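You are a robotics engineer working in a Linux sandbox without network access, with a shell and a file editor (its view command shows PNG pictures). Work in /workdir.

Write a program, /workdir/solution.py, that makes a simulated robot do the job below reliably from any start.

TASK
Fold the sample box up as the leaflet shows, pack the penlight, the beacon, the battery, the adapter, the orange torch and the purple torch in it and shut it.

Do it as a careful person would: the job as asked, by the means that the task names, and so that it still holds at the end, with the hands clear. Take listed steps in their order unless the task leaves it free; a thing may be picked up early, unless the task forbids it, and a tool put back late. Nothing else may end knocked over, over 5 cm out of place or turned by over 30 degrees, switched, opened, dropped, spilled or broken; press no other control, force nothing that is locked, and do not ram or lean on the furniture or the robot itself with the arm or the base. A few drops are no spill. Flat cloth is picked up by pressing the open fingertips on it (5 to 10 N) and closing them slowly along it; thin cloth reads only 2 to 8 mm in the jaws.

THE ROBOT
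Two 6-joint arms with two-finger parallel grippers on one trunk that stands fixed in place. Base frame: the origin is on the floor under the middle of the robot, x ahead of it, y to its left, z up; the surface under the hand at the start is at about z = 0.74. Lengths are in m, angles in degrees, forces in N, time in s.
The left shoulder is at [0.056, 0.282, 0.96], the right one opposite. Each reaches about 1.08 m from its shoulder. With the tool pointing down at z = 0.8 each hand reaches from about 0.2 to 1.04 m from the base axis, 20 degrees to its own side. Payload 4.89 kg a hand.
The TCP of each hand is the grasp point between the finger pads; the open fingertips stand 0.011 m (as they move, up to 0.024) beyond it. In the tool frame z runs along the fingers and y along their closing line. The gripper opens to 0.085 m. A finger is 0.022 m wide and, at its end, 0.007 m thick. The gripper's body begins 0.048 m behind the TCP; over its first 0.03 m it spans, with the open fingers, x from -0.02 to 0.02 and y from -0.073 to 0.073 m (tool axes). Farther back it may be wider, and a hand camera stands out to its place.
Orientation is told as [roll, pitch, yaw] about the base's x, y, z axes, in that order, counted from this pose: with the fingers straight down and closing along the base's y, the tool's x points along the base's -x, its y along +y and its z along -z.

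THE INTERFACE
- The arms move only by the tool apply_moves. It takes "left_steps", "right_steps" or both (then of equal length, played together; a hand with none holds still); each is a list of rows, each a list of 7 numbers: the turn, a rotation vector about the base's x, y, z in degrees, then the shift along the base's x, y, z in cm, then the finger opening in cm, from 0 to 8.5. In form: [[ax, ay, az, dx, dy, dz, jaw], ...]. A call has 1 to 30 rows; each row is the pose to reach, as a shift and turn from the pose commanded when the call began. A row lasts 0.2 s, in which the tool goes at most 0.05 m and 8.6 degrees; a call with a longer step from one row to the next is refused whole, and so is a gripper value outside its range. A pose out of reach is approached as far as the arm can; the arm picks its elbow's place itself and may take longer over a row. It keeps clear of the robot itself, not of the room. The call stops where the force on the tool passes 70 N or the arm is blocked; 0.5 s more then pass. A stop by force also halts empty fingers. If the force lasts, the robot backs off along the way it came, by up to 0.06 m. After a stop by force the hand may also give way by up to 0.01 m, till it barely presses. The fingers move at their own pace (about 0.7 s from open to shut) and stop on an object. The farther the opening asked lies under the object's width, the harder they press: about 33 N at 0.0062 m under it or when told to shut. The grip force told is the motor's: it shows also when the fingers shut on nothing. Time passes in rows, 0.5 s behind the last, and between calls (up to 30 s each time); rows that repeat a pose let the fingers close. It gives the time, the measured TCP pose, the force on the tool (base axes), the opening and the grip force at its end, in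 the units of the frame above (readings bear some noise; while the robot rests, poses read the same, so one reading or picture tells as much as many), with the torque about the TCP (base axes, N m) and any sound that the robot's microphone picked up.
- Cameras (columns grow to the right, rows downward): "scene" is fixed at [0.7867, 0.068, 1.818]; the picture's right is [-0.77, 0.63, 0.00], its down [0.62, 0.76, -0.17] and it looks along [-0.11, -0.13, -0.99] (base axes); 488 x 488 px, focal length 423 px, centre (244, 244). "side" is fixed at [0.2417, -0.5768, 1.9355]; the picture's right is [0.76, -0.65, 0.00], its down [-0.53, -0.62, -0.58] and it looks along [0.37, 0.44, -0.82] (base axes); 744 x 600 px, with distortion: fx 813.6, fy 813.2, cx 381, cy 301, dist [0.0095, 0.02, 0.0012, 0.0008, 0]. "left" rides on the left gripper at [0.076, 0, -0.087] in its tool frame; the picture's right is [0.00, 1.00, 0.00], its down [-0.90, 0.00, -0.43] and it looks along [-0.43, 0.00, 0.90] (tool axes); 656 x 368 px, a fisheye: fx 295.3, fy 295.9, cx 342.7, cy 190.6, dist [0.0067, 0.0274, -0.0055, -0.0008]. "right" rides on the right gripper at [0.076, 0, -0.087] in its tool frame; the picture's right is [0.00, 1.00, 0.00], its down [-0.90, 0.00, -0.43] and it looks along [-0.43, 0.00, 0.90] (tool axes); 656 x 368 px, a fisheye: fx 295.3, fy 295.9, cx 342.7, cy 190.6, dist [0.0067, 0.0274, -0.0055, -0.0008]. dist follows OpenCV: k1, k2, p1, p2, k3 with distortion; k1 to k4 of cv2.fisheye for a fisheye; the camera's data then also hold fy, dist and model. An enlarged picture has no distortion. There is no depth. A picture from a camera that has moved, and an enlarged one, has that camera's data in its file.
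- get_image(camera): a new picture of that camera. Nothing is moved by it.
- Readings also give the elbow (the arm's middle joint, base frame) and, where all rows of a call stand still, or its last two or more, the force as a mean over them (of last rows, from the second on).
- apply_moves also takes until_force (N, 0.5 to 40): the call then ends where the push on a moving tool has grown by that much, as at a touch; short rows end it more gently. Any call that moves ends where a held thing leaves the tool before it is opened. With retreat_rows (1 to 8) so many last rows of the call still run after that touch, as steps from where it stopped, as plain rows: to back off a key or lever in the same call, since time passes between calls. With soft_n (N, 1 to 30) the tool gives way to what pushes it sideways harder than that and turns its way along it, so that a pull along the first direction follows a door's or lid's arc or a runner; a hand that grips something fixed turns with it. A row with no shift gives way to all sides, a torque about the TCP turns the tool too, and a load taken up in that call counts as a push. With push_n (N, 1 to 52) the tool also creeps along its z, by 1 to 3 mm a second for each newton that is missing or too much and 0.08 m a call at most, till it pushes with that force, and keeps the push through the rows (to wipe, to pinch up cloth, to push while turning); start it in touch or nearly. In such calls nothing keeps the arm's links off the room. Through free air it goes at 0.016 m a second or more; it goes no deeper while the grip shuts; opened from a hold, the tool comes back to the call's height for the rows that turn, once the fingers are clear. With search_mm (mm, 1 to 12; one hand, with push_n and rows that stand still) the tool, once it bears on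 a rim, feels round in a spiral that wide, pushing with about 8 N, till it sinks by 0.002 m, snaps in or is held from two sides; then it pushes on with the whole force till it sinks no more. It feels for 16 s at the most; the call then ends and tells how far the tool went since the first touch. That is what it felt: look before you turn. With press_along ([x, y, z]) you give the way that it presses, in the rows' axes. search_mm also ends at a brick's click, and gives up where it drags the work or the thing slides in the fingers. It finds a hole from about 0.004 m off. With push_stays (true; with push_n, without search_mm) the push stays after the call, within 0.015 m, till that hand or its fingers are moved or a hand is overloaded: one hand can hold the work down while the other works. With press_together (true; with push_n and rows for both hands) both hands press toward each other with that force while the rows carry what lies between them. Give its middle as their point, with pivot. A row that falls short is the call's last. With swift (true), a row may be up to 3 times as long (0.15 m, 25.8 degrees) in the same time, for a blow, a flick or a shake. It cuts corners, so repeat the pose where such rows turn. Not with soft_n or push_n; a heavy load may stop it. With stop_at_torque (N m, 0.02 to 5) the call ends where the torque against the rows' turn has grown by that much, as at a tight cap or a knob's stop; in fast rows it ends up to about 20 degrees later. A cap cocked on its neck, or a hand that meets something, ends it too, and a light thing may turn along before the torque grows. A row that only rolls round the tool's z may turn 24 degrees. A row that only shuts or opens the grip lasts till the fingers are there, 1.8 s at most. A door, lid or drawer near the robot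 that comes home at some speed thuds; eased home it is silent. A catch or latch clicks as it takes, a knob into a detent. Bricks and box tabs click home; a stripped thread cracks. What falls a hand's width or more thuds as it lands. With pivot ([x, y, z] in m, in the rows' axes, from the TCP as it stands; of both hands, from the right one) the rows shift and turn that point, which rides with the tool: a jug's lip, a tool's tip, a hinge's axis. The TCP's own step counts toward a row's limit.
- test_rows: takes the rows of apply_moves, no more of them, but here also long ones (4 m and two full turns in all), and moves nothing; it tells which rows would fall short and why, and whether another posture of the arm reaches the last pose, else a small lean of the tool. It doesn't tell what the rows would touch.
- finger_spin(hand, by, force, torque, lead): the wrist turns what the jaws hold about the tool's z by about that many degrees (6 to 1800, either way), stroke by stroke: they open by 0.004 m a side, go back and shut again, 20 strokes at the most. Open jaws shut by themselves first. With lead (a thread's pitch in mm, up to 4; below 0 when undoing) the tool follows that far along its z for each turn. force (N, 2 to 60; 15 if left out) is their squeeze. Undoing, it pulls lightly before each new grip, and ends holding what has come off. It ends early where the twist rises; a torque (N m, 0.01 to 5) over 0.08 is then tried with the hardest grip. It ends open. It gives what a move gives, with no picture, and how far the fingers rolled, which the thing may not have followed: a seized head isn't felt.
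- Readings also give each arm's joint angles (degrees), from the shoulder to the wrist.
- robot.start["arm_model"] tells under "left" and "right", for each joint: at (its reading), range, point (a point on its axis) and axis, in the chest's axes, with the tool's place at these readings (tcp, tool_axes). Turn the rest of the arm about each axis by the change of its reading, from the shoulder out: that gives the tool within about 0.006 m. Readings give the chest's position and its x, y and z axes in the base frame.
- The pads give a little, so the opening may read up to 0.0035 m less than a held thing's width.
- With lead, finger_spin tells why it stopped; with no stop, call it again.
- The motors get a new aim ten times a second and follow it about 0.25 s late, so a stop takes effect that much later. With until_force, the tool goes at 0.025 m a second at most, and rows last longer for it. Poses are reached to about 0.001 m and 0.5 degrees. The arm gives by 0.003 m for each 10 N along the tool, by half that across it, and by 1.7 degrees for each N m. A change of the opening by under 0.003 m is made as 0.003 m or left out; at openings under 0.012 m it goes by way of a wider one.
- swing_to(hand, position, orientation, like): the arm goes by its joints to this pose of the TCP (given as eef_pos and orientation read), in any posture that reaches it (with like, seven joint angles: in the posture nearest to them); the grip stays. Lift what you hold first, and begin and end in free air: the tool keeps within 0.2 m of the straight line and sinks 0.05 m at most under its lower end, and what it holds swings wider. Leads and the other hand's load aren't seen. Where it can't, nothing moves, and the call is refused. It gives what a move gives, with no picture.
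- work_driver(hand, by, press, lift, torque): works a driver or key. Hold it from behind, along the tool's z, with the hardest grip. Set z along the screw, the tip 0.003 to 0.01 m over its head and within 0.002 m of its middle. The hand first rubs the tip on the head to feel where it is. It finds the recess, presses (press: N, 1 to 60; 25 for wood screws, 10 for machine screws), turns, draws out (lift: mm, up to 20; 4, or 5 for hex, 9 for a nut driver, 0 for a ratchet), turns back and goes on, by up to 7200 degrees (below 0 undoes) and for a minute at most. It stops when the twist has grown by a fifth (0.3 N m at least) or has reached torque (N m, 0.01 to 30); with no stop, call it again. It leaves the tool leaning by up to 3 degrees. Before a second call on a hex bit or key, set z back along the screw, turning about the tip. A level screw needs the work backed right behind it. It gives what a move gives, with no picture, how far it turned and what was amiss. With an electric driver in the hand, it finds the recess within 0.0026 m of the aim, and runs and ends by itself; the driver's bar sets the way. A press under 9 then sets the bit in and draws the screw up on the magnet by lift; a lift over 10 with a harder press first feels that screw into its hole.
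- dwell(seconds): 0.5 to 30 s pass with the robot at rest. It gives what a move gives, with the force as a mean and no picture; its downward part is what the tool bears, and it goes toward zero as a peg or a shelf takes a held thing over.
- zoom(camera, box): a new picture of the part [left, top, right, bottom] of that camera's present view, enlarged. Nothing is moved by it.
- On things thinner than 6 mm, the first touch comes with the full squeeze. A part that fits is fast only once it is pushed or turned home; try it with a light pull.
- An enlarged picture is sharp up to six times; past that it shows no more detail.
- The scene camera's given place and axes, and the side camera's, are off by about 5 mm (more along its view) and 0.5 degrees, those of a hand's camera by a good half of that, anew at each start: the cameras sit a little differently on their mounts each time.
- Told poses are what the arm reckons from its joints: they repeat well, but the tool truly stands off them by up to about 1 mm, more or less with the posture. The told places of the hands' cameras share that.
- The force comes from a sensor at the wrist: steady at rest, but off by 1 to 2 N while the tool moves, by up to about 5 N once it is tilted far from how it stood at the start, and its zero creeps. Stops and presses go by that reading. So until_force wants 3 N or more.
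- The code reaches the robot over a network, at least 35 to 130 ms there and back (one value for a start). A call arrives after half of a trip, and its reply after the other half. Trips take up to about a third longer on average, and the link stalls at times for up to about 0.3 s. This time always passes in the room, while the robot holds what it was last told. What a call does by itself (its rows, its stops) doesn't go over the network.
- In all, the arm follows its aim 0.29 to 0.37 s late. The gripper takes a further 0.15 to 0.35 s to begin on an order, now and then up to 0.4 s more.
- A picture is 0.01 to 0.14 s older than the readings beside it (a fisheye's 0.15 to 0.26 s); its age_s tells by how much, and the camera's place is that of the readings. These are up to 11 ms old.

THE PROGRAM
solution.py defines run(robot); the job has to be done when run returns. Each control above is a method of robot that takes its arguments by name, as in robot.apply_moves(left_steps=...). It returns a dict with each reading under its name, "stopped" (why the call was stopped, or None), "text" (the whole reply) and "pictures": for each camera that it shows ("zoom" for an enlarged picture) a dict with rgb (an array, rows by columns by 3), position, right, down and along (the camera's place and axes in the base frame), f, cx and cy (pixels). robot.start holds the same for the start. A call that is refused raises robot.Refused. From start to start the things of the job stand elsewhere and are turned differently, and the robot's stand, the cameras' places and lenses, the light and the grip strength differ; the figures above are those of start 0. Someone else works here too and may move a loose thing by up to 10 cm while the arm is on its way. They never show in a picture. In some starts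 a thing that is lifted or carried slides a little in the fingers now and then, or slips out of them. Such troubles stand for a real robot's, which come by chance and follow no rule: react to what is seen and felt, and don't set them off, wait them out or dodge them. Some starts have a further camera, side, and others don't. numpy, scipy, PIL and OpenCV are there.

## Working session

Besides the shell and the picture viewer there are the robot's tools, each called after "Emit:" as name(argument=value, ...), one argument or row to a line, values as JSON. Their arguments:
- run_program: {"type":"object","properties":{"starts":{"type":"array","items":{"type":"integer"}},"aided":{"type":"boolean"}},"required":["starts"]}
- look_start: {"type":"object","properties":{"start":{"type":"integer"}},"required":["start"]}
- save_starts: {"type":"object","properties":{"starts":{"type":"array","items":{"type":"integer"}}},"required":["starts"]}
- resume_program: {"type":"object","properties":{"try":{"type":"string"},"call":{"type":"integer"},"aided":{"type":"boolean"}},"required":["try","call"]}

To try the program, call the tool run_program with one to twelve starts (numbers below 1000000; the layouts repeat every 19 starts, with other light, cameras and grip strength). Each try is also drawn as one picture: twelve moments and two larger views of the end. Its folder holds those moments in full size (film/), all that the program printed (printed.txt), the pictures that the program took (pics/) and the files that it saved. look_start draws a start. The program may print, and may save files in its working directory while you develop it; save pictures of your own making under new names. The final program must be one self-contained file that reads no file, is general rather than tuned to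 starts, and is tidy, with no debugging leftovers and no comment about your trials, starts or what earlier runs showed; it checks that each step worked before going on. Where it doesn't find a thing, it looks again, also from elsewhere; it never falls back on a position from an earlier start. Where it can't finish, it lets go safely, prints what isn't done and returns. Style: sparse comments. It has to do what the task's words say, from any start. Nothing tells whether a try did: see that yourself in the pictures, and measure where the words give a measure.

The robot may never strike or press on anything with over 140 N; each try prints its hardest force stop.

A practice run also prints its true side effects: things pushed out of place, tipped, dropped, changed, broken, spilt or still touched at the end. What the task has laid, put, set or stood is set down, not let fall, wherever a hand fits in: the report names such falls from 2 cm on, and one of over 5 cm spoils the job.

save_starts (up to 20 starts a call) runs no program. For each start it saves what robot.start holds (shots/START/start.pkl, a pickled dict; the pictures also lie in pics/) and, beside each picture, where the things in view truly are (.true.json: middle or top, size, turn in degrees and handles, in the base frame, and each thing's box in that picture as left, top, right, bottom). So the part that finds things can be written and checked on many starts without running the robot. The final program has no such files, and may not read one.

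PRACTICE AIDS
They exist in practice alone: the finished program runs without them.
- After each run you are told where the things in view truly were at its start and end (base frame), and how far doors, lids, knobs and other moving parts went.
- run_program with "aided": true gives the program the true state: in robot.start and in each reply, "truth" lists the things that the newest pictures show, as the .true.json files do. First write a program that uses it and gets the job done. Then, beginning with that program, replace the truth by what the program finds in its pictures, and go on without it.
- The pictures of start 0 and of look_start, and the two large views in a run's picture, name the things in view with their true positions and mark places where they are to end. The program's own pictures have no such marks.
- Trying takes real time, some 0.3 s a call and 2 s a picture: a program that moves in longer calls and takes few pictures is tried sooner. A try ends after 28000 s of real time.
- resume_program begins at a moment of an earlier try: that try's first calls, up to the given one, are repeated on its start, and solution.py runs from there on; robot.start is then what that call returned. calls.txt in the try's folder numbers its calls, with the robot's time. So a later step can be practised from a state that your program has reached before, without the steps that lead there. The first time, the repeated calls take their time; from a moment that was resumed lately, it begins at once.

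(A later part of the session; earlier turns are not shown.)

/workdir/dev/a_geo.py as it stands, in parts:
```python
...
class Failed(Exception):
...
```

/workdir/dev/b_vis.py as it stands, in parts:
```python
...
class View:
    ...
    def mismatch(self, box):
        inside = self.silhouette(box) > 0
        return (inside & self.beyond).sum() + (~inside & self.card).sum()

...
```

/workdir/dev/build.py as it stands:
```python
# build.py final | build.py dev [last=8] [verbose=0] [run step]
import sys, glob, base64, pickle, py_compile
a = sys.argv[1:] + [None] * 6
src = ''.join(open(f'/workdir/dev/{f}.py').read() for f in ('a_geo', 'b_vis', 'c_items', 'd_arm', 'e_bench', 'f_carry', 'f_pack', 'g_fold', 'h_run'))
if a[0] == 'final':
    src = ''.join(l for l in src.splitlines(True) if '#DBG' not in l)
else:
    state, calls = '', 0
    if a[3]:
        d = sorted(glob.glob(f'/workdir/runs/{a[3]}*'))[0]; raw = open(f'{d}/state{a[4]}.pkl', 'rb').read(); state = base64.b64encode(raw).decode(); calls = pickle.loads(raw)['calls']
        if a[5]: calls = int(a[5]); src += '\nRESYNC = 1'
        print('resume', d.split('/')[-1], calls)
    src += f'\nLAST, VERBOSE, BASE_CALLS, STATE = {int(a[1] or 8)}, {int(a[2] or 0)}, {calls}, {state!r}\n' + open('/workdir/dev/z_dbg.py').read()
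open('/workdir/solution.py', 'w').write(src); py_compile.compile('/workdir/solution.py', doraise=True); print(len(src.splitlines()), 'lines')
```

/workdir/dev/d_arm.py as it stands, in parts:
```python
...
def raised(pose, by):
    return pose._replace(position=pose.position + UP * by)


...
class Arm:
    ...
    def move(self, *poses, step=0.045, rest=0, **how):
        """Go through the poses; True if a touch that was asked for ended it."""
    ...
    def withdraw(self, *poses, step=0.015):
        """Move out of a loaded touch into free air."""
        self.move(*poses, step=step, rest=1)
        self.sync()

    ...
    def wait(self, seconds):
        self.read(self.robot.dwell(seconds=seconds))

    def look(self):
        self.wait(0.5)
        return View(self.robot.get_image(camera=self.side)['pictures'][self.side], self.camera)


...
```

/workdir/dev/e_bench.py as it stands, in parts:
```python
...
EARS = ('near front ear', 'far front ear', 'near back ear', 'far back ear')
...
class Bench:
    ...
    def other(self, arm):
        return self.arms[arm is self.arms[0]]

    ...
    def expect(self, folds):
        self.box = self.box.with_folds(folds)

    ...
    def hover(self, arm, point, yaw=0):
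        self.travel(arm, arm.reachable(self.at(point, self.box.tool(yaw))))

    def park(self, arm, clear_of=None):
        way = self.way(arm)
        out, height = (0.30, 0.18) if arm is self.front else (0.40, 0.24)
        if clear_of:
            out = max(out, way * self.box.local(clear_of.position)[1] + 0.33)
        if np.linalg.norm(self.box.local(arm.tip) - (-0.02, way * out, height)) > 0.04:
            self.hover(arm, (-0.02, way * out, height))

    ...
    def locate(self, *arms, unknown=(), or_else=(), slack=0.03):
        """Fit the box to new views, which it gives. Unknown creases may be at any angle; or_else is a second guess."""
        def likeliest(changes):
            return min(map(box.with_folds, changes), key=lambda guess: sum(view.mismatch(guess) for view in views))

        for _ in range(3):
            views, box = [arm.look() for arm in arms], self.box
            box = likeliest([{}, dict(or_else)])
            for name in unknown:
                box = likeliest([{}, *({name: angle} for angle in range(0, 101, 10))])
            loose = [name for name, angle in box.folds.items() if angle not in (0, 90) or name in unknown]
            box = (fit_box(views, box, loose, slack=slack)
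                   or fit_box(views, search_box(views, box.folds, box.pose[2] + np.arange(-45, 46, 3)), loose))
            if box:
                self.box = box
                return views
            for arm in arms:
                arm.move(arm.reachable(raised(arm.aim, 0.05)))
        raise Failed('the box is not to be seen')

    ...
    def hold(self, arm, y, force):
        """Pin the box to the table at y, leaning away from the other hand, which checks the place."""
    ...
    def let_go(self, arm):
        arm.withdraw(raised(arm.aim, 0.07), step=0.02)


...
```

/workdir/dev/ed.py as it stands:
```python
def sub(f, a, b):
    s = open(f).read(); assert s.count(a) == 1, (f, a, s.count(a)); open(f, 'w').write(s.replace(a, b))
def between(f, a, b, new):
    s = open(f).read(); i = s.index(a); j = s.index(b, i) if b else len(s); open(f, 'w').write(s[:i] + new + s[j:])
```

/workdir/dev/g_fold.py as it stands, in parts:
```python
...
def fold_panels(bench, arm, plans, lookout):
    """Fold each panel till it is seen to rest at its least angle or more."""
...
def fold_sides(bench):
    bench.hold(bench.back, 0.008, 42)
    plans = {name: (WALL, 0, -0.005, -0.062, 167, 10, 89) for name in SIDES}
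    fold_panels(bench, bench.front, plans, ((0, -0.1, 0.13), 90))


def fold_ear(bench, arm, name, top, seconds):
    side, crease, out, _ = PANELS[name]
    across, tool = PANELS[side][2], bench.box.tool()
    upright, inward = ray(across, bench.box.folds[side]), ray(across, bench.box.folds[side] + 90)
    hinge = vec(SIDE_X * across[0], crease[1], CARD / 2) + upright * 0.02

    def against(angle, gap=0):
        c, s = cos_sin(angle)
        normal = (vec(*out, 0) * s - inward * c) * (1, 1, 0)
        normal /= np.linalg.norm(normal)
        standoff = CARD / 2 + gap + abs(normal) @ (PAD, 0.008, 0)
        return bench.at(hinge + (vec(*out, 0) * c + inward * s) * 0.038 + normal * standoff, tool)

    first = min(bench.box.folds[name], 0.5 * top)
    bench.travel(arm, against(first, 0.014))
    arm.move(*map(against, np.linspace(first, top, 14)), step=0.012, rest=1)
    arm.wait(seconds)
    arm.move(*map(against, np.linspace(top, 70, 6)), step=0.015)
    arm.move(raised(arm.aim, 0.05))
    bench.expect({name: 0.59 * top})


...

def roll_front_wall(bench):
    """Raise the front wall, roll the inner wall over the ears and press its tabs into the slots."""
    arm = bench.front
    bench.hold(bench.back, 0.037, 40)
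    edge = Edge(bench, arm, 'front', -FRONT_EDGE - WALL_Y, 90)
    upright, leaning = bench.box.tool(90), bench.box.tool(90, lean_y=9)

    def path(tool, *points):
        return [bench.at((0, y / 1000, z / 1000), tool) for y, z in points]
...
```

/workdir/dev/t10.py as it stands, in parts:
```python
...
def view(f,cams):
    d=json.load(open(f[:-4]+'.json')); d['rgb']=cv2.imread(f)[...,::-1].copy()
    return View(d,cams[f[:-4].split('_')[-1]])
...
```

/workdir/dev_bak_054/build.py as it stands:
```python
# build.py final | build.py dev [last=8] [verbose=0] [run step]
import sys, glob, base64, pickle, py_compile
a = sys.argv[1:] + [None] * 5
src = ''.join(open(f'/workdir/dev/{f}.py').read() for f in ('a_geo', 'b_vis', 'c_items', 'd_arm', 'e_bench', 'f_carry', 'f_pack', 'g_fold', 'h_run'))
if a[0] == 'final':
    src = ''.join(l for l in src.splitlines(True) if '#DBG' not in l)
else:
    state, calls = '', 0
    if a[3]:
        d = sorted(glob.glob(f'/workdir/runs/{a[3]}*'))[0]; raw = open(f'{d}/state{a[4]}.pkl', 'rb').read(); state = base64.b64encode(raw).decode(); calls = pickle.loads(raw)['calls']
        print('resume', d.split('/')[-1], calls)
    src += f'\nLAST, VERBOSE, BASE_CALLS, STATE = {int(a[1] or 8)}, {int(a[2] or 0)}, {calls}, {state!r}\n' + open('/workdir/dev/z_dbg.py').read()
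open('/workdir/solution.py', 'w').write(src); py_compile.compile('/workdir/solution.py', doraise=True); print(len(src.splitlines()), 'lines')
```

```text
truly, at the start (base frame, m): sample box middle [0.577, -0.089, 0.741], turned -21.0 degrees; penlight middle [0.597, 0.398, 0.749], turned 59.0 degrees; sample box inside top [0.577, -0.088, 0.743], turned -21.0 degrees; beacon middle [0.724, 0.368, 0.753], turned -82.0 degrees; battery middle [0.499, 0.234, 0.748], turned 45.0 degrees; adapter middle [0.728, -0.255, 0.751], turned -49.0 degrees; torch middle [0.488, -0.338, 0.751], turned -5.0 degrees; torch middle [0.753, -0.341, 0.751], turned -34.0 degrees; sample box front wall middle [0.535, -0.198, 0.741], turned to -0.0 degrees (shut 90.0, open 0.0); sample box wall top middle [0.525, -0.224, 0.741], turned to -0.0 degrees (shut 90.0, open 0.0); sample box inner wall middle [0.516, -0.25, 0.741], turned to 0.0 degrees (shut 90.0, open 0.0); sample box left front ear middle [0.431, -0.159, 0.741], turned to -0.0 degrees (shut 90.0, open 0.0); sample box right front ear middle [0.639, -0.239, 0.741], turned to -0.0 degrees (shut 90.0, open 0.0); sample box left side middle [0.473, -0.05, 0.741], turned to 0.0 degrees (shut 90.0, open 0.0); sample box lid flap middle [0.696, 0.222, 0.741], turned to 0.0 degrees (shut 90.0, open 0.0); sample box right side middle [0.681, -0.129, 0.741], turned to 0.0 degrees (shut 90.0, open 0.0)
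truly, at the end (base frame, m): sample box middle [0.604, -0.057, 0.741], turned -13.0 degrees; penlight middle [0.597, 0.398, 0.749], turned 59.0 degrees; sample box inside top [0.604, -0.056, 0.743], turned -13.0 degrees; beacon middle [0.724, 0.368, 0.753], turned -82.0 degrees; battery middle [0.49, 0.266, 0.748], turned 45.0 degrees; adapter middle [0.759, -0.251, 0.751], turned -48.0 degrees; torch middle [0.488, -0.338, 0.751], turned -5.0 degrees; torch middle [0.753, -0.341, 0.751], turned -34.0 degrees; sample box left back ear middle [0.565, 0.04, 0.767], turned to 94.0 degrees (shut 90.0, open 0.0); sample box right back ear middle [0.682, 0.014, 0.767], turned to 92.3 degrees (shut 90.0, open 0.0); sample box back wall middle [0.63, 0.056, 0.742], turned to 0.0 degrees (shut 90.0, open 0.0); sample box left side middle [0.518, -0.037, 0.766], turned to 87.3 degrees (shut 90.0, open 0.0); sample box right side middle [0.689, -0.077, 0.766], turned to 87.3 degrees (shut 90.0, open 0.0); sample box lid middle [0.656, 0.164, 0.742], turned to -0.0 degrees (shut 90.0, open 0.0); sample box left front ear middle [0.494, -0.152, 0.766], turned to 3.9 degrees (shut 90.0, open 0.0); sample box front wall middle [0.577, -0.171, 0.742], turned to 0.4 degrees (shut 90.0, open 0.0)
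truly, parts that move: sample box front wall turns from 90 (shut) to 0 (open) degrees: -0 at the start, -0.7 to 0.8 on the way, 0.4 at the end; sample box wall top turns from 90 (shut) to 0 (open) degrees: -0 at the start, -0.5 to 2.5 on the way, -0.3 at the end; sample box inner wall turns from 90 (shut) to 0 (open) degrees: 0 at the start, -0.8 to 0 on the way, -0.4 at the end; sample box left front ear turns from 90 (shut) to 0 (open) degrees: -0 at the start, -76.3 to 26.6 on the way, 3.9 at the end; sample box right front ear turns from 90 (shut) to 0 (open) degrees: -0 at the start, -73.8 to -0 on the way, -40.9 at the end; sample box left side turns from 90 (shut) to 0 (open) degrees: 0 at the start, 0 to 160.1 on the way, 87.3 at the end; sample box lid flap turns from 90 (shut) to 0 (open) degrees: 0 at the start, 0 to 0.1 on the way, 0.1 at the end; sample box right side turns from 90 (shut) to 0 (open) degrees: 0 at the start, 0 to 159.3 on the way, 87.3 at the end
Trouble: the tabs did not click into their slots
Trouble: the tabs did not click into their slots
Trouble: the tabs did not click into their slots
FAILED rolling the front wall

start 41: the program ran to its end; ended at 902 s after 454 calls; force stops 0; side effects: none; picture: runs/063_start41/film.png
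truly, at the start (base frame, m): sample box middle [0.706, -0.067, 0.741], turned 10.0 degrees; penlight middle [0.785, 0.412, 0.749], turned -69.0 degrees; sample box inside top [0.706, -0.066, 0.743], turned 10.0 degrees; beacon middle [0.911, 0.068, 0.753], turned 17.0 degrees; battery middle [0.951, 0.232, 0.748], turned -19.0 degrees; adapter middle [0.958, -0.056, 0.751], turned 109.0 degrees; torch middle [0.641, -0.299, 0.751], turned -34.0 degrees; torch middle [0.847, -0.324, 0.751], turned 33.0 degrees; sample box lid flap middle [0.648, 0.261, 0.741], turned to 0.0 degrees (shut 90.0, open 0.0); sample box lid middle [0.667, 0.156, 0.741], turned to 0.0 degrees (shut 90.0, open 0.0); sample box left lid wing middle [0.566, 0.142, 0.741], turned to 0.0 degrees (shut 90.0, open 0.0); sample box right lid wing middle [0.766, 0.177, 0.741], turned to 0.0 degrees (shut 90.0, open 0.0); sample box left front ear middle [0.617, -0.202, 0.741], turned to -0.0 degrees (shut 90.0, open 0.0); sample box back wall middle [0.686, 0.047, 0.741], turned to -0.0 degrees (shut 90.0, open 0.0); sample box left back ear middle [0.577, 0.027, 0.741], turned to 0.0 degrees (shut 90.0, open 0.0); sample box left side middle [0.596, -0.087, 0.741], turned to 0.0 degrees (shut 90.0, open 0.0)
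truly, at the end (base frame, m): sample box middle [0.705, -0.068, 0.741], turned 11.0 degrees; penlight middle [0.692, -0.002, 0.752], turned 11.0 degrees; sample box inside top [0.704, -0.066, 0.743], turned 11.0 degrees; beacon middle [0.726, -0.117, 0.756], turned -63.0 degrees; battery middle [0.754, -0.076, 0.751], turned 9.0 degrees; adapter middle [0.681, -0.095, 0.754], turned 10.0 degrees; torch middle [0.66, -0.052, 0.754], turned 14.0 degrees; torch middle [0.733, -0.038, 0.754], turned 14.0 degrees; sample box wall top middle [0.721, -0.155, 0.791], turned to 87.6 degrees (shut 90.0, open 0.0); sample box front wall middle [0.722, -0.158, 0.766], turned to 89.4 degrees (shut 90.0, open 0.0); sample box left front ear middle [0.665, -0.165, 0.766], turned to 89.6 degrees (shut 90.0, open 0.0); sample box inner wall middle [0.72, -0.151, 0.767], turned to 91.6 degrees (shut 90.0, open 0.0); sample box lid flap middle [0.719, -0.147, 0.77], turned to 86.9 degrees (shut 90.0, open 0.0); sample box right front ear middle [0.777, -0.144, 0.766], turned to 89.6 degrees (shut 90.0, open 0.0); sample box lid middle [0.703, -0.061, 0.79], turned to 92.7 degrees (shut 90.0, open 0.0); short cell middle [0.795, -0.65, 0.748], turned 10.0 degrees
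truly, parts that move: sample box lid flap turns from 90 (shut) to 0 (open) degrees: 0 at the start, 0 to 101 on the way, 86.9 at the end; sample box lid turns from 90 (shut) to 0 (open) degrees: 0 at the start, -0.3 to 92.7 on the way, 92.7 at the end; sample box left lid wing turns from 90 (shut) to 0 (open) degrees: 0 at the start, 0 to 156.6 on the way, 93.4 at the end; sample box right lid wing turns from 90 (shut) to 0 (open) degrees: 0 at the start, 0 to 155.5 on the way, 92.6 at the end; sample box left front ear turns from 90 (shut) to 0 (open) degrees: -0 at the start, -76.6 to 150 on the way, 89.6 at the end; sample box back wall turns from 90 (shut) to 0 (open) degrees: -0 at the start, -0.2 to 90.6 on the way, 87.4 at the end; sample box left back ear turns from 90 (shut) to 0 (open) degrees: 0 at the start, -76.5 to 156.1 on the way, 92.9 at the end; sample box left side turns from 90 (shut) to 0 (open) degrees: 0 at the start, 0 to 160.2 on the way, 90 at the end
done

start 45: the program ran to its end; ended at 873 s after 426 calls; force stops 0; side effects: none; picture: runs/063_start45/film.png
truly, at the start (base frame, m): sample box middle [0.685, -0.038, 0.741], turned 20.0 degrees; penlight middle [0.693, 0.374, 0.749], turned -8.0 degrees; sample box inside top [0.684, -0.037, 0.743], turned 20.0 degrees; beacon middle [0.9, 0.1, 0.753], turned 73.0 degrees; battery middle [0.886, 0.227, 0.748], turned -132.0 degrees; adapter middle [0.68, -0.476, 0.751], turned 5.0 degrees; torch middle [0.671, -0.289, 0.751], turned 12.0 degrees; torch middle [0.799, -0.421, 0.751], turned 37.0 degrees; sample box lid middle [0.606, 0.175, 0.741], turned to -0.0 degrees (shut 90.0, open 0.0); sample box lid flap middle [0.569, 0.275, 0.741], turned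 to 0.0 degrees (shut 90.0, open 0.0); sample box right lid wing middle [0.7, 0.213, 0.741], turned to 0.0 degrees (shut 90.0, open 0.0); sample box left lid wing middle [0.51, 0.143, 0.741], turned to 0.0 degrees (shut 90.0, open 0.0); sample box back wall middle [0.644, 0.071, 0.741], turned to -0.0 degrees (shut 90.0, open 0.0); sample box left front ear middle [0.621, -0.187, 0.741], turned to -0.0 degrees (shut 90.0, open 0.0); sample box inner wall middle [0.744, -0.199, 0.741], turned to 0.0 degrees (shut 90.0, open 0.0); sample box right back ear middle [0.749, 0.109, 0.741], turned to 0.0 degrees (shut 90.0, open 0.0)
truly, at the end (base frame, m): sample box middle [0.684, -0.037, 0.741], turned 21.0 degrees; penlight middle [0.658, 0.024, 0.752], turned 21.0 degrees; sample box inside top [0.683, -0.036, 0.743], turned 21.0 degrees; beacon middle [0.712, -0.082, 0.756], turned 4.0 degrees; battery middle [0.73, -0.04, 0.751], turned -159.0 degrees; adapter middle [0.663, -0.069, 0.754], turned 19.0 degrees; torch middle [0.638, -0.031, 0.754], turned 24.0 degrees; torch middle [0.706, -0.003, 0.754], turned 24.0 degrees; sample box wall top middle [0.715, -0.12, 0.791], turned to 86.8 degrees (shut 90.0, open 0.0); sample box front wall middle [0.716, -0.123, 0.766], turned to 89.4 degrees (shut 90.0, open 0.0); sample box left front ear middle [0.662, -0.14, 0.766], turned to 89.6 degrees (shut 90.0, open 0.0); sample box inner wall middle [0.714, -0.116, 0.767], turned to 92.3 degrees (shut 90.0, open 0.0); sample box lid flap middle [0.712, -0.112, 0.77], turned to 86.9 degrees (shut 90.0, open 0.0); sample box right front ear middle [0.769, -0.1, 0.766], turned to 89.6 degrees (shut 90.0, open 0.0); sample box lid middle [0.681, -0.031, 0.79], turned to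 92.7 degrees (shut 90.0, open 0.0); sample box left lid wing middle [0.607, -0.062, 0.771], turned to 93.9 degrees (shut 90.0, open 0.0)
truly, parts that move: sample box lid turns from 90 (shut) to 0 (open) degrees: -0 at the start, -0.3 to 92.7 on the way, 92.7 at the end; sample box lid flap turns from 90 (shut) to 0 (open) degrees: 0 at the start, 0 to 102.3 on the way, 86.9 at the end; sample box right lid wing turns from 90 (shut) to 0 (open) degrees: 0 at the start, 0 to 154.3 on the way, 91.9 at the end; sample box left lid wing turns from 90 (shut) to 0 (open) degrees: 0 at the start, 0 to 157.4 on the way, 93.9 at the end; sample box back wall turns from 90 (shut) to 0 (open) degrees: -0 at the start, -0.2 to 90.7 on the way, 87.5 at the end; sample box left front ear turns from 90 (shut) to 0 (open) degrees: -0 at the start, -76.1 to 149.4 on the way, 89.6 at the end; sample box inner wall turns from 90 (shut) to 0 (open) degrees: 0 at the start, 0 to 103.9 on the way, 92.3 at the end; sample box right back ear turns from 90 (shut) to 0 (open) degrees: 0 at the start, -72.5 to 161.1 on the way, 96.1 at the end
done
```

```bash
cd /workdir/dev; python3 br.py 063 | sed -E 's/ns9[3-6] fs9[3-6] //; s/ns8[7-9] nfe(8[6-9]|9[01]) fs(8[89]|90) ffe8[3-8] nbe9[2-7] fbe9[2-7] //; s/flap4[45] nw9[0-4] fw9[0-4] //; s/back2[5-7] back3[7-9] //; s/S[0-9] //g; s/(pen|bea|bat|ada|tor)\[[^]]*\] //g' | cut -c1-420; python3 lg.py 063_start40 23 23 | grep -v until_force | cut -c1-170 | sed -n '1,200p' | sed 's/ o \[.*//' | awk 'NR>24' | head -70
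```

```text
# 063_start31 |0@0 |1@18 mv:pen mv:bat mv:ada slid[-100 50 ] slid[-20 0 ] |2@87/149s |3@130 |4@170 cc |5@202 |6@262 |7@291/648s survey |8@426/857s lid0 back88 lid93 flap87 done
# 063_start32 |0@0 |1@18 mv:bea |2@34/56s |3@77 |4@117 cc |5@149 PEEL200(-0.5,-10.9) |6@209 |7@238/539s survey |8@376/743s lid-1 back88 lid93 flap87 done
# 063_start33 |0@0 |1@17 |2@17/25s |3@60 ns88 nfe93 fs90 ffe82 nbe94 fbe94 |4@100 cc |5@132 |6@192 |7@221/520s survey |8@359/728s lid-1 back85 lid93 flap87 done
# 063_start34 |0@0 |1@18 slid[-20 0 ] |2@30/50s |3@73 |4@113 cc |5@145 |6@205 |7@234/540s survey FOUND323 |8@383/758s lid1 back88 lid93 flap87 done
# 063_start35 |0@0 |1@18 mv:ora |2@34/55s |3@77 |4@117 cc |5@149 |6@210 |7@238/539s survey SLIP285[234.7 288.6 75.1] FOUND343 |8@403/789s lid1 back87 lid93 flap87 done
# 063_start36 |0@0 |1@18 mv:bea slid[-10 20 ] |2@45/73s |3@88 |4@128 cc |5@160 |6@220 |7@249/558s survey |8@387/767s lid0 back87 lid93 flap87 done
# 063_start37 |0@0 |1@18 slid[-10 10 ] |2@30/50s |3@73 |4@113 cc |5@145 |6@206 |7@235/531s survey FOUND337 |8@397/783s lid1 back87 lid93 flap87 done
# 063_start38 |0@0 |1@18 mv:pen mv:bea mv:ora mv:pur slid[-60 -40 ] slid[-10 -10 ] |2@102/168s |3@145 |4@185 cc |5@217 |6@277 |7@306/667s survey FOUND384 FOUND395 |8@455/892s lid0 back87 lid101 flap87 done
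# 063_start39 |0@0 |1@18 |2@18/26s |3@62 |4@102 cc |5@134 |6@194 |7@223/501s survey FOUND301 |8@361/705s lid0 back88 lid93 flap87 done
# 063_start40 |0@0 |1@18 mv:ada |2@34/55s PEEL53(-0.3,-16.3) ns5 fs95 ns95 |3@96 nofit 26 228 [4.2 3.5 0.7] nfe5 ffe89 ns88 nbe94 fs87 fbe93 |4@135 PEEL153(-0.0,-32.3) PEEL173(0.1,-20.2) PEEL194(0.7,-32.5) 
  !!205 the tabs did not click into their slots ['roll_front_wall:1265']
   mv:bat PEEL249(1.5,-33.4) PEEL270(0.2,-32.1) PEEL290(-0.0,-20.2) 
  !!301 the tabs did not click into their slots ['roll_front_wall:1265']
   PEEL330(1.5,-31.6) PEEL351(0.2,-31.6) PEEL372(0.2,-31.8) 
  !!383 the tabs did not click into their slots ['roll_front_wall:1265']
  
# 063_start41 |0@0 missing ['penlight', 'adapter'] |1@18 mv:ada |2@74/126s |3@117 |4@157 cc |5@189 |6@249 |7@278/620s survey |8@427/846s lid1 back86 lid93 flap87 done
# 063_start45 |0@0 missing ['beacon', 'battery'] |1@18 |2@36/59s PEEL71(-1.8,-24.9) ns95 fs8 PEEL90(-0.7,-11.9) fs95 |3@98 |4@138 cc |5@170 |6@231 |7@260/607s survey FOUND314 |8@398/816s lid1 back86 lid93 flap87 done
[68 128s] r 5 tip [137. -5.1 30.8] f [17.3 0.6 6.7] push
[69 129s] r 3 tip [125.9 -4.8 39.7] f [13.7 -0.6 11.3] push
[69 129s] peel edge -2.3 end -1.4/53
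[70 132s] r 11 tip [147. -62.5 2.4] f [-0.4 -0.1 0. ]
[71 136s] r 19 tip [65.4 -61.6 22.1] f [9.7 -4.1 21.9]
[73 149s] r 7 tip [110. -61.3 34.2] f [-0.4 -0.4 -0.3]
[74 150s] r 3 tip [110.1 -61.8 74.7] f [-0.4 0.3 -0.8]
[75 154s] r 14 tip [0.3 -99.9 129.7] f [-0.2 0. -0.4]
[77 155s] locate [576. -89.2 -20.7] err [-0.8 -0.6] m205 c17 ns=5/5 nfe=-38 nbe=-38/0 fs=96/95 ffe=-43/-42 fbe=-38/-42
[79 158s] l 3 tip [-2.2 8.9 7.8] f [3.9 0.4 41.2] j32 push push_stays
[80 161s] r 15 tip [-150.2 -4.5 36.1] f [-0.6 -0.1 0.2]
[84 168s] r 5 tip [-145.8 -4.6 0.7] f [-4.9 2. -0.2] push
[85 170s] r 5 tip [-145.6 -4.7 0.7] f [-23.3 0.4 5. ] push
[86 171s] r 4 tip [-144.8 -4.5 13.1] f [-18. 2.2 0.8] push
[87 173s] r 5 tip [-135.7 -4.5 28.6] f [-15. -1.2 5.6] push
[88 174s] r 3 tip [-121.8 -4.1 35. ] f [-6.8 1.2 2.4] push
[88 174s] peel edge -1.9 end -7.6/54
[89 177s] r 11 tip [-150.6 -62.6 5.4] f [-0.4 0.1 0.2]
[90 182s] r 19 tip [-63.7 -61.7 19. ] f [-13.9 -2.4 16.2]
[92 195s] r 7 tip [-110.1 -61.8 35.4] f [0.3 0.4 -0.2]
[93 196s] r 3 tip [-110.3 -62.2 74.5] f [-0.4 0. -0.9]
[94 200s] r 14 tip [-0.4 -100.1 130.7] f [-0.5 -0.1 -0.3]
[96 200s] locate [576.6 -89.4 -20.7] err [-0.2 -0.5] m232 c0 ns=96/95 nfe=-46/-43 nbe=-38/-43
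[96 200s] == 3
[97 204s] r 14 tip [-132.1 -92.8 25.2] f [-0.1 0.1 0.1]
[98 209s] r 19 tip [-59.8 -73.4 16.9] f [-16.8 -34.1 2.1]
[100 221s] r 6 tip [-52.3 -112.7 18.1] f [-0.5 0.1 -0.3]
[101 222s] r 2 tip [-53.4 -112.5 67.2] f [-0.5 0.2 -0.7]
[102 225s] r 8 tip [131.7 -96. 25. ] f [-0.3 0.1 -0.1]
[103 229s] r 18 tip [52.4 -61.5 19.5] f [-0.6 -0.4 -0.7]
[105 242s] r 6 tip [52.8 -112.4 17.8] f [-0.3 0.1 -0.5]
[106 243s] r 2 tip [52.9 -112.4 67.9] f [-0.1 -0.3 -0.4]
[107 244s] r 4 tip [30.1 -114. 130.4] f [0.2 -0.2 -0.2]
[109 245s] nofit 26 228 [4.2 3.5 0.7]
[109 245s] locate [612.9 -68.5 -12.6] err [1.2 -1.2] m243 c18 ns=102/94 nfe=89/5 nbe=-45/-43 ffe=89
[110 247s] l 5 tip [-38.5 -19.1 37.1] f [0.4 0.6 -0.8] j30
[111 248s] l 4 tip [-33.2 -21.9 66.8] f [1. 0.7 -0.9] j30
[112 252s] l 15 tip [-20.1 400.2 240. ] f [0.7 -0.6 0.1]
[113 257s] r 15 tip [0. -19.8 19.1] f [-1.9 -2.1 -0.2] j30
[115 260s] r 5 tip [0.6 -19.7 8. ] f [-4.3 -4.3 24.7] j31 push
[117 263s] r 3 tip [-0.3 -19.8 8.2] f [-0.6 1.2 24.2] j31 push push_stays
[118 266s] l 11 tip [19.6 110. 140.5] f [1. 0.2 0.5]
[120 267s] locate [606.5 -66.2 -13.1] err [-0.5 -0.3] m323 c8 ns=97/94 nfe=89/4 nbe=-41 ffe=88/-41
[121 269s] l 7 tip [-131. 97.8 24.8] f [0.9 0.2 0.4]
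[122 273s] l 18 tip [-58.2 57.2 20. ] f [1. 1.5 0. ]
[124 286s] l 7 tip [-53.2 112.7 16.8] f [0.9 -0.1 0.3]
[125 287s] l 2 tip [-54. 112.9 66.4] f [0.1 0.2 0. ]
[126 290s] l 8 tip [131.8 96.6 23.8] f [-0.1 0.4 0.4]
[127 295s] l 19 tip [58.2 57. 20.8] f [-0.1 1.3 0.3]
[129 308s] l 7 tip [53.7 113.3 19.2] f [0.9 0.1 0.1]
[130 309s] l 2 tip [53.9 112.9 68.8] f [0.8 0.7 -0.7]
[131 310s] l 4 tip [30. 114.6 130. ] f [0.9 0.6 0.4]
[133 311s] locate [606.8 -68. -12.6] err [0.7 0.2] m270 c27 ns=89/88 nfe=89/4 nbe=94/94 fs=88/87 ffe=90/-41 fbe=94/93
[134 313s] r 5 tip [2.8 -20.9 66.7] f [-1.6 -2.2 -1. ] j30
[135 317s] r 14 tip [-19.8 -299.6 180. ] f [-0.5 0.5 -0.2]
[205 490s] FAILED the tabs did not click into their slots ['roll_front_wall:1265']
[301 701s] FAILED the tabs did not click into their slots ['roll_front_wall:1265']
[383 889s] FAILED the tabs did not click into their slots ['roll_front_wall:1265']
```

```bash
cd /workdir/dev; ls ../runs/063_start40/film ../runs/063_start40/pics | tr '\n' ' ' | cut -c1-900; cat m.py | head -20; grep -h -A2 "== 3" ../runs/063_start*/log.txt | grep "mv . 1[89]" | sed -E 's/ +/ /g' | cut -c1-100
```

```text
../runs/063_start40/film: 00_0s.png 01_27s.png 02_65s.png 03_91s.png 04_147s.png 05_192s.png 06_290s.png 07_360s.png 08_498s.png 09_616s.png 10_811s.png 11_896s.png  ../runs/063_start40/pics: 000_left.json 000_left.png 000_right.json 000_right.png 000_scene.json 000_scene.png 000_side.json 000_side.png 003_left.json 003_left.png 007_right.json 007_right.png 011_right.json 011_right.png 014_right.json 014_right.png 018_left.json 018_left.png 022_left.json 022_left.png 027_right.json 027_right.png 040_left.json 040_left.png 042_right.json 042_right.png 052_right.json 052_right.png 098_right.json 098_right.png 120_right.json 120_right.png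 136_right.json 136_right.png 148_left.json 148_left.png 164_left.json 164_left.png 175_right.json 175_right.png 254_left.json 254_left.png 256_right.json 256_right.png 259_left.json 259_left.png 270_left.json 270_left.png 272_right.json 272_right.png 280_r
import sys, glob, cv2, numpy as np, os
# montage: m.py run cols size [patterns]
run = sorted(glob.glob(f'/workdir/runs/{sys.argv[1]}*'))[-1] if sys.argv[1] != 'last' else max(glob.glob('/workdir/runs/*'), key=os.path.getmtime)
cols = int(sys.argv[2]); W = int(sys.argv[3])
fs = [f for p in (sys.argv[4:] or ['s*.png']) for f in sorted(glob.glob(run + '/' + p)) if f.endswith('png')]
ims = []
for f in fs:
    im = cv2.imread(f); im = cv2.resize(im, (W, int(im.shape[0] * W / im.shape[1])), interpolation=cv2.INTER_AREA if W < im.shape[1] else cv2.INTER_CUBIC)
    cv2.putText(im, os.path.basename(f)[:-4], (4, 16), 0, 0.55, (0, 0, 255), 2); ims.append(im)
rows = []
for i in range(0, len(ims), cols):
    r = ims[i:i + cols]; H = max(x.shape[0] for x in r)
    r = [np.pad(x, ((0, H - x.shape[0]), (0, 0), (0, 0))) for x in r] + [np.zeros((H, W, 3), np.uint8)] * (cols - len(r))
    rows.append(np.hstack(r))
cv2.imwrite('/workdir/tmp/a.png', np.vstack(rows)); print(run, len(ims))
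[132 260s] mv l 19 tip [-52.9 -62.2 19.4] f [ 0.5 -0.1 0.1] j0 o [-2.7 1.2 41.1]
[79 164s] mv r 19 tip [-53.1 -61.9 19.5] f [ 0.6 -0.1 0.2] j0 o [-3.6 2.1 42.3]
[62 138s] mv r 19 tip [-52.8 -62.4 18.9] f [ 1.2 -0.3 0.3] j0 o [-0.4 3.2 41.3]
[75 158s] mv r 19 tip [-52.6 -62.8 18.6] f [ 1.1 -0.2 0.7] j0 o [-3.5 3.7 42. ]
[79 164s] mv r 19 tip [-53.1 -62.1 18.4] f [ 0.8 -1.3 -0.4] j0 o [-1.6 2.7 41.1]
[90 182s] mv r 19 tip [-52. -62.2 19.1] f [ 0.6 -0.4 0. ] j0 o [-3.1 1.6 41.1]
[75 158s] mv r 19 tip [-52.6 -61.8 19.6] f [-0.2 -0.4 0.7] j0 o [-2.7 1.6 42.5]
[147 280s] mv r 18 tip [-52.2 -61.8 19.1] f [ 0.9 -0.8 -0.6] j0 o [-0.9 2.6 40.9]
[64 136s] mv r 19 tip [-53.1 -61.6 19.6] f [ 0.6 -0.4 0.3] j0 o [-1.2 2.2 42.8]
[98 209s] mv r 19 tip [-59.8 -73.4 16.9] f [-16.8 -34.1 2.1] j0 o [ 7.7 20.2 41.5]
[119 235s] mv r 19 tip [-52.7 -62.4 19.5] f [ 0.4 -1.5 -0.5] j0 o [-3.6 0.9 41.4]
[100 218s] mv r 19 tip [-52.3 -61.8 19.2] f [ 0.3 -0.5 0.3] j0 o [-3.3 2.9 41.3]
```

```bash
cd /workdir/dev; python3 m.py 063_start40 2 656 'pics/120_right.png' 'pics/136_right.png' 'film/05*' 'pics/148_left.png'
```

```text
/workdir/runs/063_start40 4
```

View /workdir/tmp/a.png

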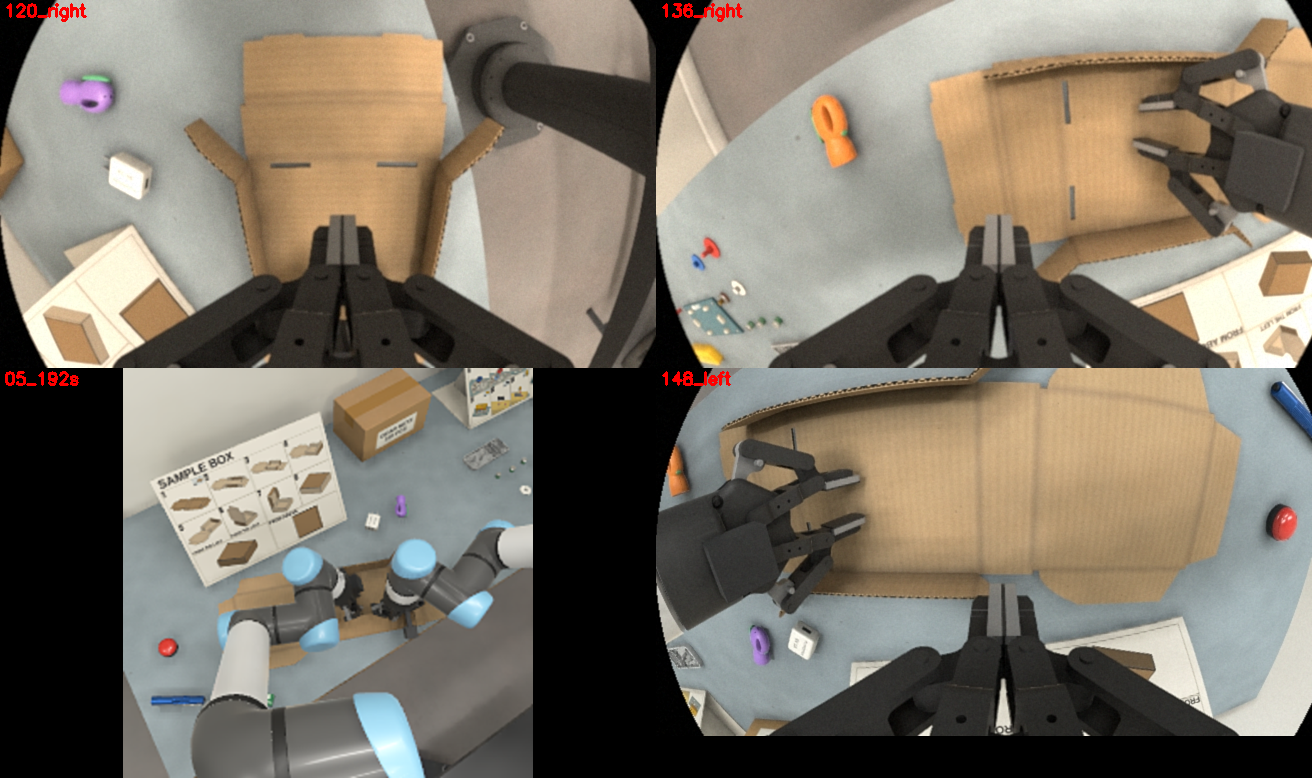

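```bash
cd /workdir/runs; python3 - <<'E'
import glob,re
rows=[]
for r in sorted(glob.glob('063*')):
    L=[re.sub(r' +',' ',l).replace('[ ','[') for l in open(r+'/log.txt')]
    a=[i for i,l in enumerate(L) if '== 2' in l][0]; b=[i for i,l in enumerate(L) if '== 3' in l][0]
    g=lambda l:[float(x) for x in re.search(r'tip \[(.*?)\] f \[(.*?)\]',l)[1].split()+re.search(r'tip \[(.*?)\] f \[(.*?)\]',l)[2].split()]
    for i in range(a,b):
        if 'peel edge' in L[i]:
            j=i-1
            while 'push_n' in L[j]: j-=1
            m=[g(x) for x in L[j+2:i]]; o=re.search(r' o \[(.*?)\]',L[j+2])[1].split()[0]
            rows.append((m[0][0]>0, r[9:], ' | '.join('%.1f,%.1f %3.0f,%3.0f'%(abs(x[0]),x[2],abs(x[3]),x[5]) for x in m), o, L[i].split('end ')[1].strip()))
for x in sorted(rows): print(*x[1:])
E
```

```text
31 146.0,0.8  20,  6 | 146.5,10.4  20, -1 | 136.4,32.3  16,  6 | 124.3,38.7   8,  4 5.5 -3.1/54
32 146.2,1.3  21,  5 | 146.1,10.6  21, -0 | 136.2,32.5  16,  7 | 127.2,40.9  15, 13 5.9 0.4/53
33 146.3,0.8  21,  7 | 146.2,10.7  20,  0 | 136.6,31.7  18,  7 | 126.7,41.1  15, 12 7. 0.2/54
34 147.5,0.9  23,  9 | 146.2,10.3  22, -0 | 136.5,31.9  16,  6 | 126.5,41.6  13, 10 7.2 0.5/54
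35 146.8,0.7  22,  7 | 145.9,10.5  20, -2 | 136.4,31.6  18,  7 | 126.6,41.0  13,  9 5. 0.1/54
36 146.7,0.7  20,  6 | 146.1,10.7  19, -1 | 136.5,31.9  18,  7 | 126.0,40.0   9,  4 6.1 -1.1/53
37 146.4,1.1  21,  6 | 146.5,10.0  21, -1 | 136.6,32.3  15,  6 | 124.8,38.2   8,  3 4.6 -3.3/53
38 146.2,0.4  20,  5 | 146.0,10.4  21, -1 | 136.0,32.2  16,  6 | 126.3,41.3  14, 11 3.9 0.1/54
39 147.2,0.3  20,  6 | 146.1,11.1  21, -1 | 136.2,32.0  16,  7 | 124.4,38.0   8,  3 5. -3.7/54
40 145.6,0.7  23,  5 | 144.8,13.1  18,  1 | 135.7,28.6  15,  6 | 121.8,35.0   7,  2 5. -7.6/54
40 147.2,1.0  20,  5 | 145.8,11.6  20, -1 | 130.4,29.1   1, -1 | 117.6,27.3   0, -0 6.1 -16.3/52
41 147.4,1.0  20,  6 | 146.2,10.5  20, -1 | 136.8,31.9  18,  7 | 126.3,41.7  14, 11 6.8 0.4/54
45 146.0,0.7  20,  5 | 146.3,10.3  20, -0 | 136.2,32.3  16,  7 | 126.8,41.2  14, 11 5.2 0.3/54
31 145.2,1.0  20,  1 | 145.6,12.8  20, -1 | 136.6,31.6  17,  6 | 123.1,35.0   8,  4 -6.2 -6.8/53
32 145.8,1.2  22,  1 | 145.8,12.3  21,  0 | 137.0,31.4  18,  7 | 123.1,35.4   7,  4 -6.5 -6.5/53
33 145.3,0.7  22,  2 | 145.9,12.5  21, -0 | 137.0,31.1  17,  5 | 127.6,40.6  15, 12 -6. 0.3/52
34 145.5,1.0  22,  1 | 145.8,12.7  21, -0 | 136.4,31.9  16,  6 | 125.0,35.1   8,  5 -7.6 -5.6/51
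35 145.8,0.7  21,  0 | 145.5,12.3  19, -1 | 137.0,31.0  18,  6 | 127.0,40.8  16, 13 -4.7 0.1/53
36 145.4,0.9  22, -1 | 146.0,12.4  21, -1 | 135.9,32.2  17,  7 | 123.3,33.6   7,  3 -4.3 -7.8/51
37 145.6,1.2  21,  2 | 145.6,12.7  19, -0 | 136.7,31.2  16,  7 | 123.5,34.8   8,  4 -4.4 -6.8/52
38 145.5,0.4  21,  1 | 145.7,12.5  20, -2 | 136.3,31.4  16,  5 | 126.5,39.5  14, 11 -5.4 -1.2/53
39 145.6,1.3  22,  1 | 145.8,12.4  22, -0 | 136.4,31.7  17,  7 | 127.4,39.4  14, 11 -6. -0.7/52
40 145.2,0.8  23,  1 | 145.4,12.1  21, -1 | 137.0,30.8  17,  7 | 125.9,39.7  14, 11 -5.3 -1.4/53
41 145.7,1.2  22, -0 | 145.4,12.6  22, -0 | 136.7,31.0  16,  6 | 126.2,39.9  14, 11 -6.7 -1.0/53
45 145.7,0.8  21,  1 | 145.4,12.3  20, -1 | 130.9,26.0   0,  0 | 111.7,21.0   0,  1 -5.1 -24.9/54
45 146.8,1.7  20,  2 | 144.4,13.0  18,  3 | 134.5,28.5  14,  7 | 120.4,30.7   6,  3 -5.5 -11.9/52
```

```bash
cd /workdir/dev; python3 - <<'E'
from ed import *
sub('g_fold.py', """    fold_panels(bench, bench.front, plans, ((0, -0.1, 0.13), 90))
""", """    fold_panels(bench, bench.front, plans, ((0, -0.1, 0.13), 90))
    bench.let_go(bench.back)
""")
sub('g_fold.py', "def fold_ear(bench, arm, name, top, seconds):", "def fold_ear(bench, arm, name, top):")
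between('g_fold.py', "    arm.move(*map(against, np.linspace(first, top, 14))", "def roll_front_wall", '''    caught = arm.move(*map(against, np.linspace(first, top, 14)), step=0.012, rest=1, until_force=10)
    if not caught:
        arm.wait(10)
        arm.move(*map(against, np.linspace(top, 70, 6)), step=0.015)
    arm.withdraw(raised(arm.aim, 0.05), step=0.025)
    bench.expect({name: 0 if caught else 0.59 * top})


def fold_ears(bench):
    """The base is held lightly: pressed down hard, it leaves the ears no room to swing over the flat walls."""
    for arm, ear, top in ((bench.front, 'front ear', 151), (bench.back, 'back ear', 160)):
        holder, way, due = bench.other(arm), bench.way(arm), ['near ' + ear, 'far ' + ear]
        bench.park(arm)
        for force in (18, 13, 8):
            bench.hold(holder, -0.02 * way, force)
            for name in due:
                fold_ear(bench, arm, name, top)
            bench.hover(arm, (0, 0.1 * way, 0.13), -90 * way)
            bench.locate(arm, unknown=due)
            bench.let_go(holder)
            due = [name for name in due if bench.box.folds[name] < 55]
            if not due:
                break
        else:
            raise Failed(' and '.join(due) + ' would not stay folded')
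    bench.park(bench.front)


''')
between('e_bench.py', "        def likeliest(changes):", "            loose = [name", '''        def likeliest(*changes):
            """The box as it is expected, unless one of the changes fits clearly better."""
            guesses = [box, *map(box.with_folds, changes)]
            return min(guesses, key=lambda guess: sum(view.mismatch(guess) for view in views) + 100 * (guess is not box))

        for _ in range(3):
            views, box = [arm.look() for arm in arms], self.box
            box = likeliest(dict(or_else))
            for name in unknown:
                box = likeliest(*({name: angle} for angle in range(-40 * (name in EARS), 101, 10)))
''')
E
python3 build.py dev 8 1 063_start40 3
```

```text
resume 063_start40 96
1593 lines
```

```bash
cd /workdir/dev; python3 build.py dev 4 1 063_start40 3; sed -i 's/for force in (18, 13, 8):/for force in (46, 18, 8):/; s/bench.hold(holder, -0.02 \* way, force)/bench.hold(holder, -0.005 * way, force)/' ../solution.py
```

```text
resume 063_start40 96
1593 lines
```

Emit:
resume_program(
  try="063_start40",
  call=96,
  aided=true,
)

```text
start 40: the program ran to its end; ended at 586 s after 176 calls; force stops 0; side effects: none; picture: runs/064_start40/film.png
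truly, at the start (base frame, m): sample box middle [0.577, -0.089, 0.741], turned -21.0 degrees; penlight middle [0.597, 0.398, 0.749], turned 59.0 degrees; sample box inside top [0.577, -0.088, 0.743], turned -21.0 degrees; beacon middle [0.724, 0.368, 0.753], turned -82.0 degrees; battery middle [0.499, 0.234, 0.748], turned 45.0 degrees; adapter middle [0.728, -0.255, 0.751], turned -49.0 degrees; torch middle [0.488, -0.338, 0.751], turned -5.0 degrees; torch middle [0.753, -0.341, 0.751], turned -34.0 degrees; sample box front wall middle [0.535, -0.198, 0.741], turned to -0.0 degrees (shut 90.0, open 0.0); sample box wall top middle [0.525, -0.224, 0.741], turned to -0.0 degrees (shut 90.0, open 0.0); sample box inner wall middle [0.516, -0.25, 0.741], turned to 0.0 degrees (shut 90.0, open 0.0); sample box left front ear middle [0.431, -0.159, 0.741], turned to -0.0 degrees (shut 90.0, open 0.0); sample box right front ear middle [0.639, -0.239, 0.741], turned to -0.0 degrees (shut 90.0, open 0.0); sample box left side middle [0.473, -0.05, 0.741], turned to 0.0 degrees (shut 90.0, open 0.0); sample box lid flap middle [0.696, 0.222, 0.741], turned to 0.0 degrees (shut 90.0, open 0.0); sample box right side middle [0.681, -0.129, 0.741], turned to 0.0 degrees (shut 90.0, open 0.0)
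truly, at the end (base frame, m): sample box middle [0.583, -0.088, 0.741], turned -16.0 degrees; penlight middle [0.597, 0.398, 0.749], turned 59.0 degrees; sample box inside top [0.584, -0.086, 0.743], turned -16.0 degrees; beacon middle [0.724, 0.368, 0.753], turned -82.0 degrees; battery middle [0.499, 0.234, 0.748], turned 45.0 degrees; adapter middle [0.759, -0.251, 0.751], turned -48.0 degrees; torch middle [0.488, -0.338, 0.751], turned -5.0 degrees; torch middle [0.753, -0.341, 0.751], turned -34.0 degrees; sample box wall top middle [0.559, -0.173, 0.791], turned to 89.2 degrees (shut 90.0, open 0.0); sample box inner wall middle [0.56, -0.169, 0.766], turned to 89.9 degrees (shut 90.0, open 0.0); sample box front wall middle [0.558, -0.176, 0.766], turned to 89.4 degrees (shut 90.0, open 0.0); sample box right front ear middle [0.614, -0.188, 0.766], turned to 89.6 degrees (shut 90.0, open 0.0); sample box left front ear middle [0.504, -0.157, 0.766], turned to 89.6 degrees (shut 90.0, open 0.0); sample box right side middle [0.667, -0.111, 0.766], turned to 90.0 degrees (shut 90.0, open 0.0); sample box left side middle [0.5, -0.064, 0.766], turned to 90.0 degrees (shut 90.0, open 0.0); sample box right back ear middle [0.664, -0.021, 0.766], turned to 94.8 degrees (shut 90.0, open 0.0)
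truly, parts that move: sample box front wall turns from 90 (shut) to 0 (open) degrees: -0 at the start, -0 to 90.5 on the way, 89.4 at the end; sample box wall top turns from 90 (shut) to 0 (open) degrees: -0 at the start, -0 to 97.5 on the way, 89.2 at the end; sample box inner wall turns from 90 (shut) to 0 (open) degrees: 0 at the start, 0 to 106.5 on the way, 89.9 at the end; sample box left front ear turns from 90 (shut) to 0 (open) degrees: -0 at the start, -76.3 to 149.6 on the way, 89.6 at the end; sample box right front ear turns from 90 (shut) to 0 (open) degrees: -0 at the start, -73.8 to 149 on the way, 89.6 at the end; sample box left side turns from 90 (shut) to 0 (open) degrees: 0 at the start, 0 to 160.1 on the way, 90 at the end; sample box lid flap turns from 90 (shut) to 0 (open) degrees: 0 at the start, 0 to 0 on the way, 0 at the end; sample box right side turns from 90 (shut) to 0 (open) degrees: 0 at the start, 0 to 159.3 on the way, 90 at the end
Trouble: near front ear would not stay folded
done
```

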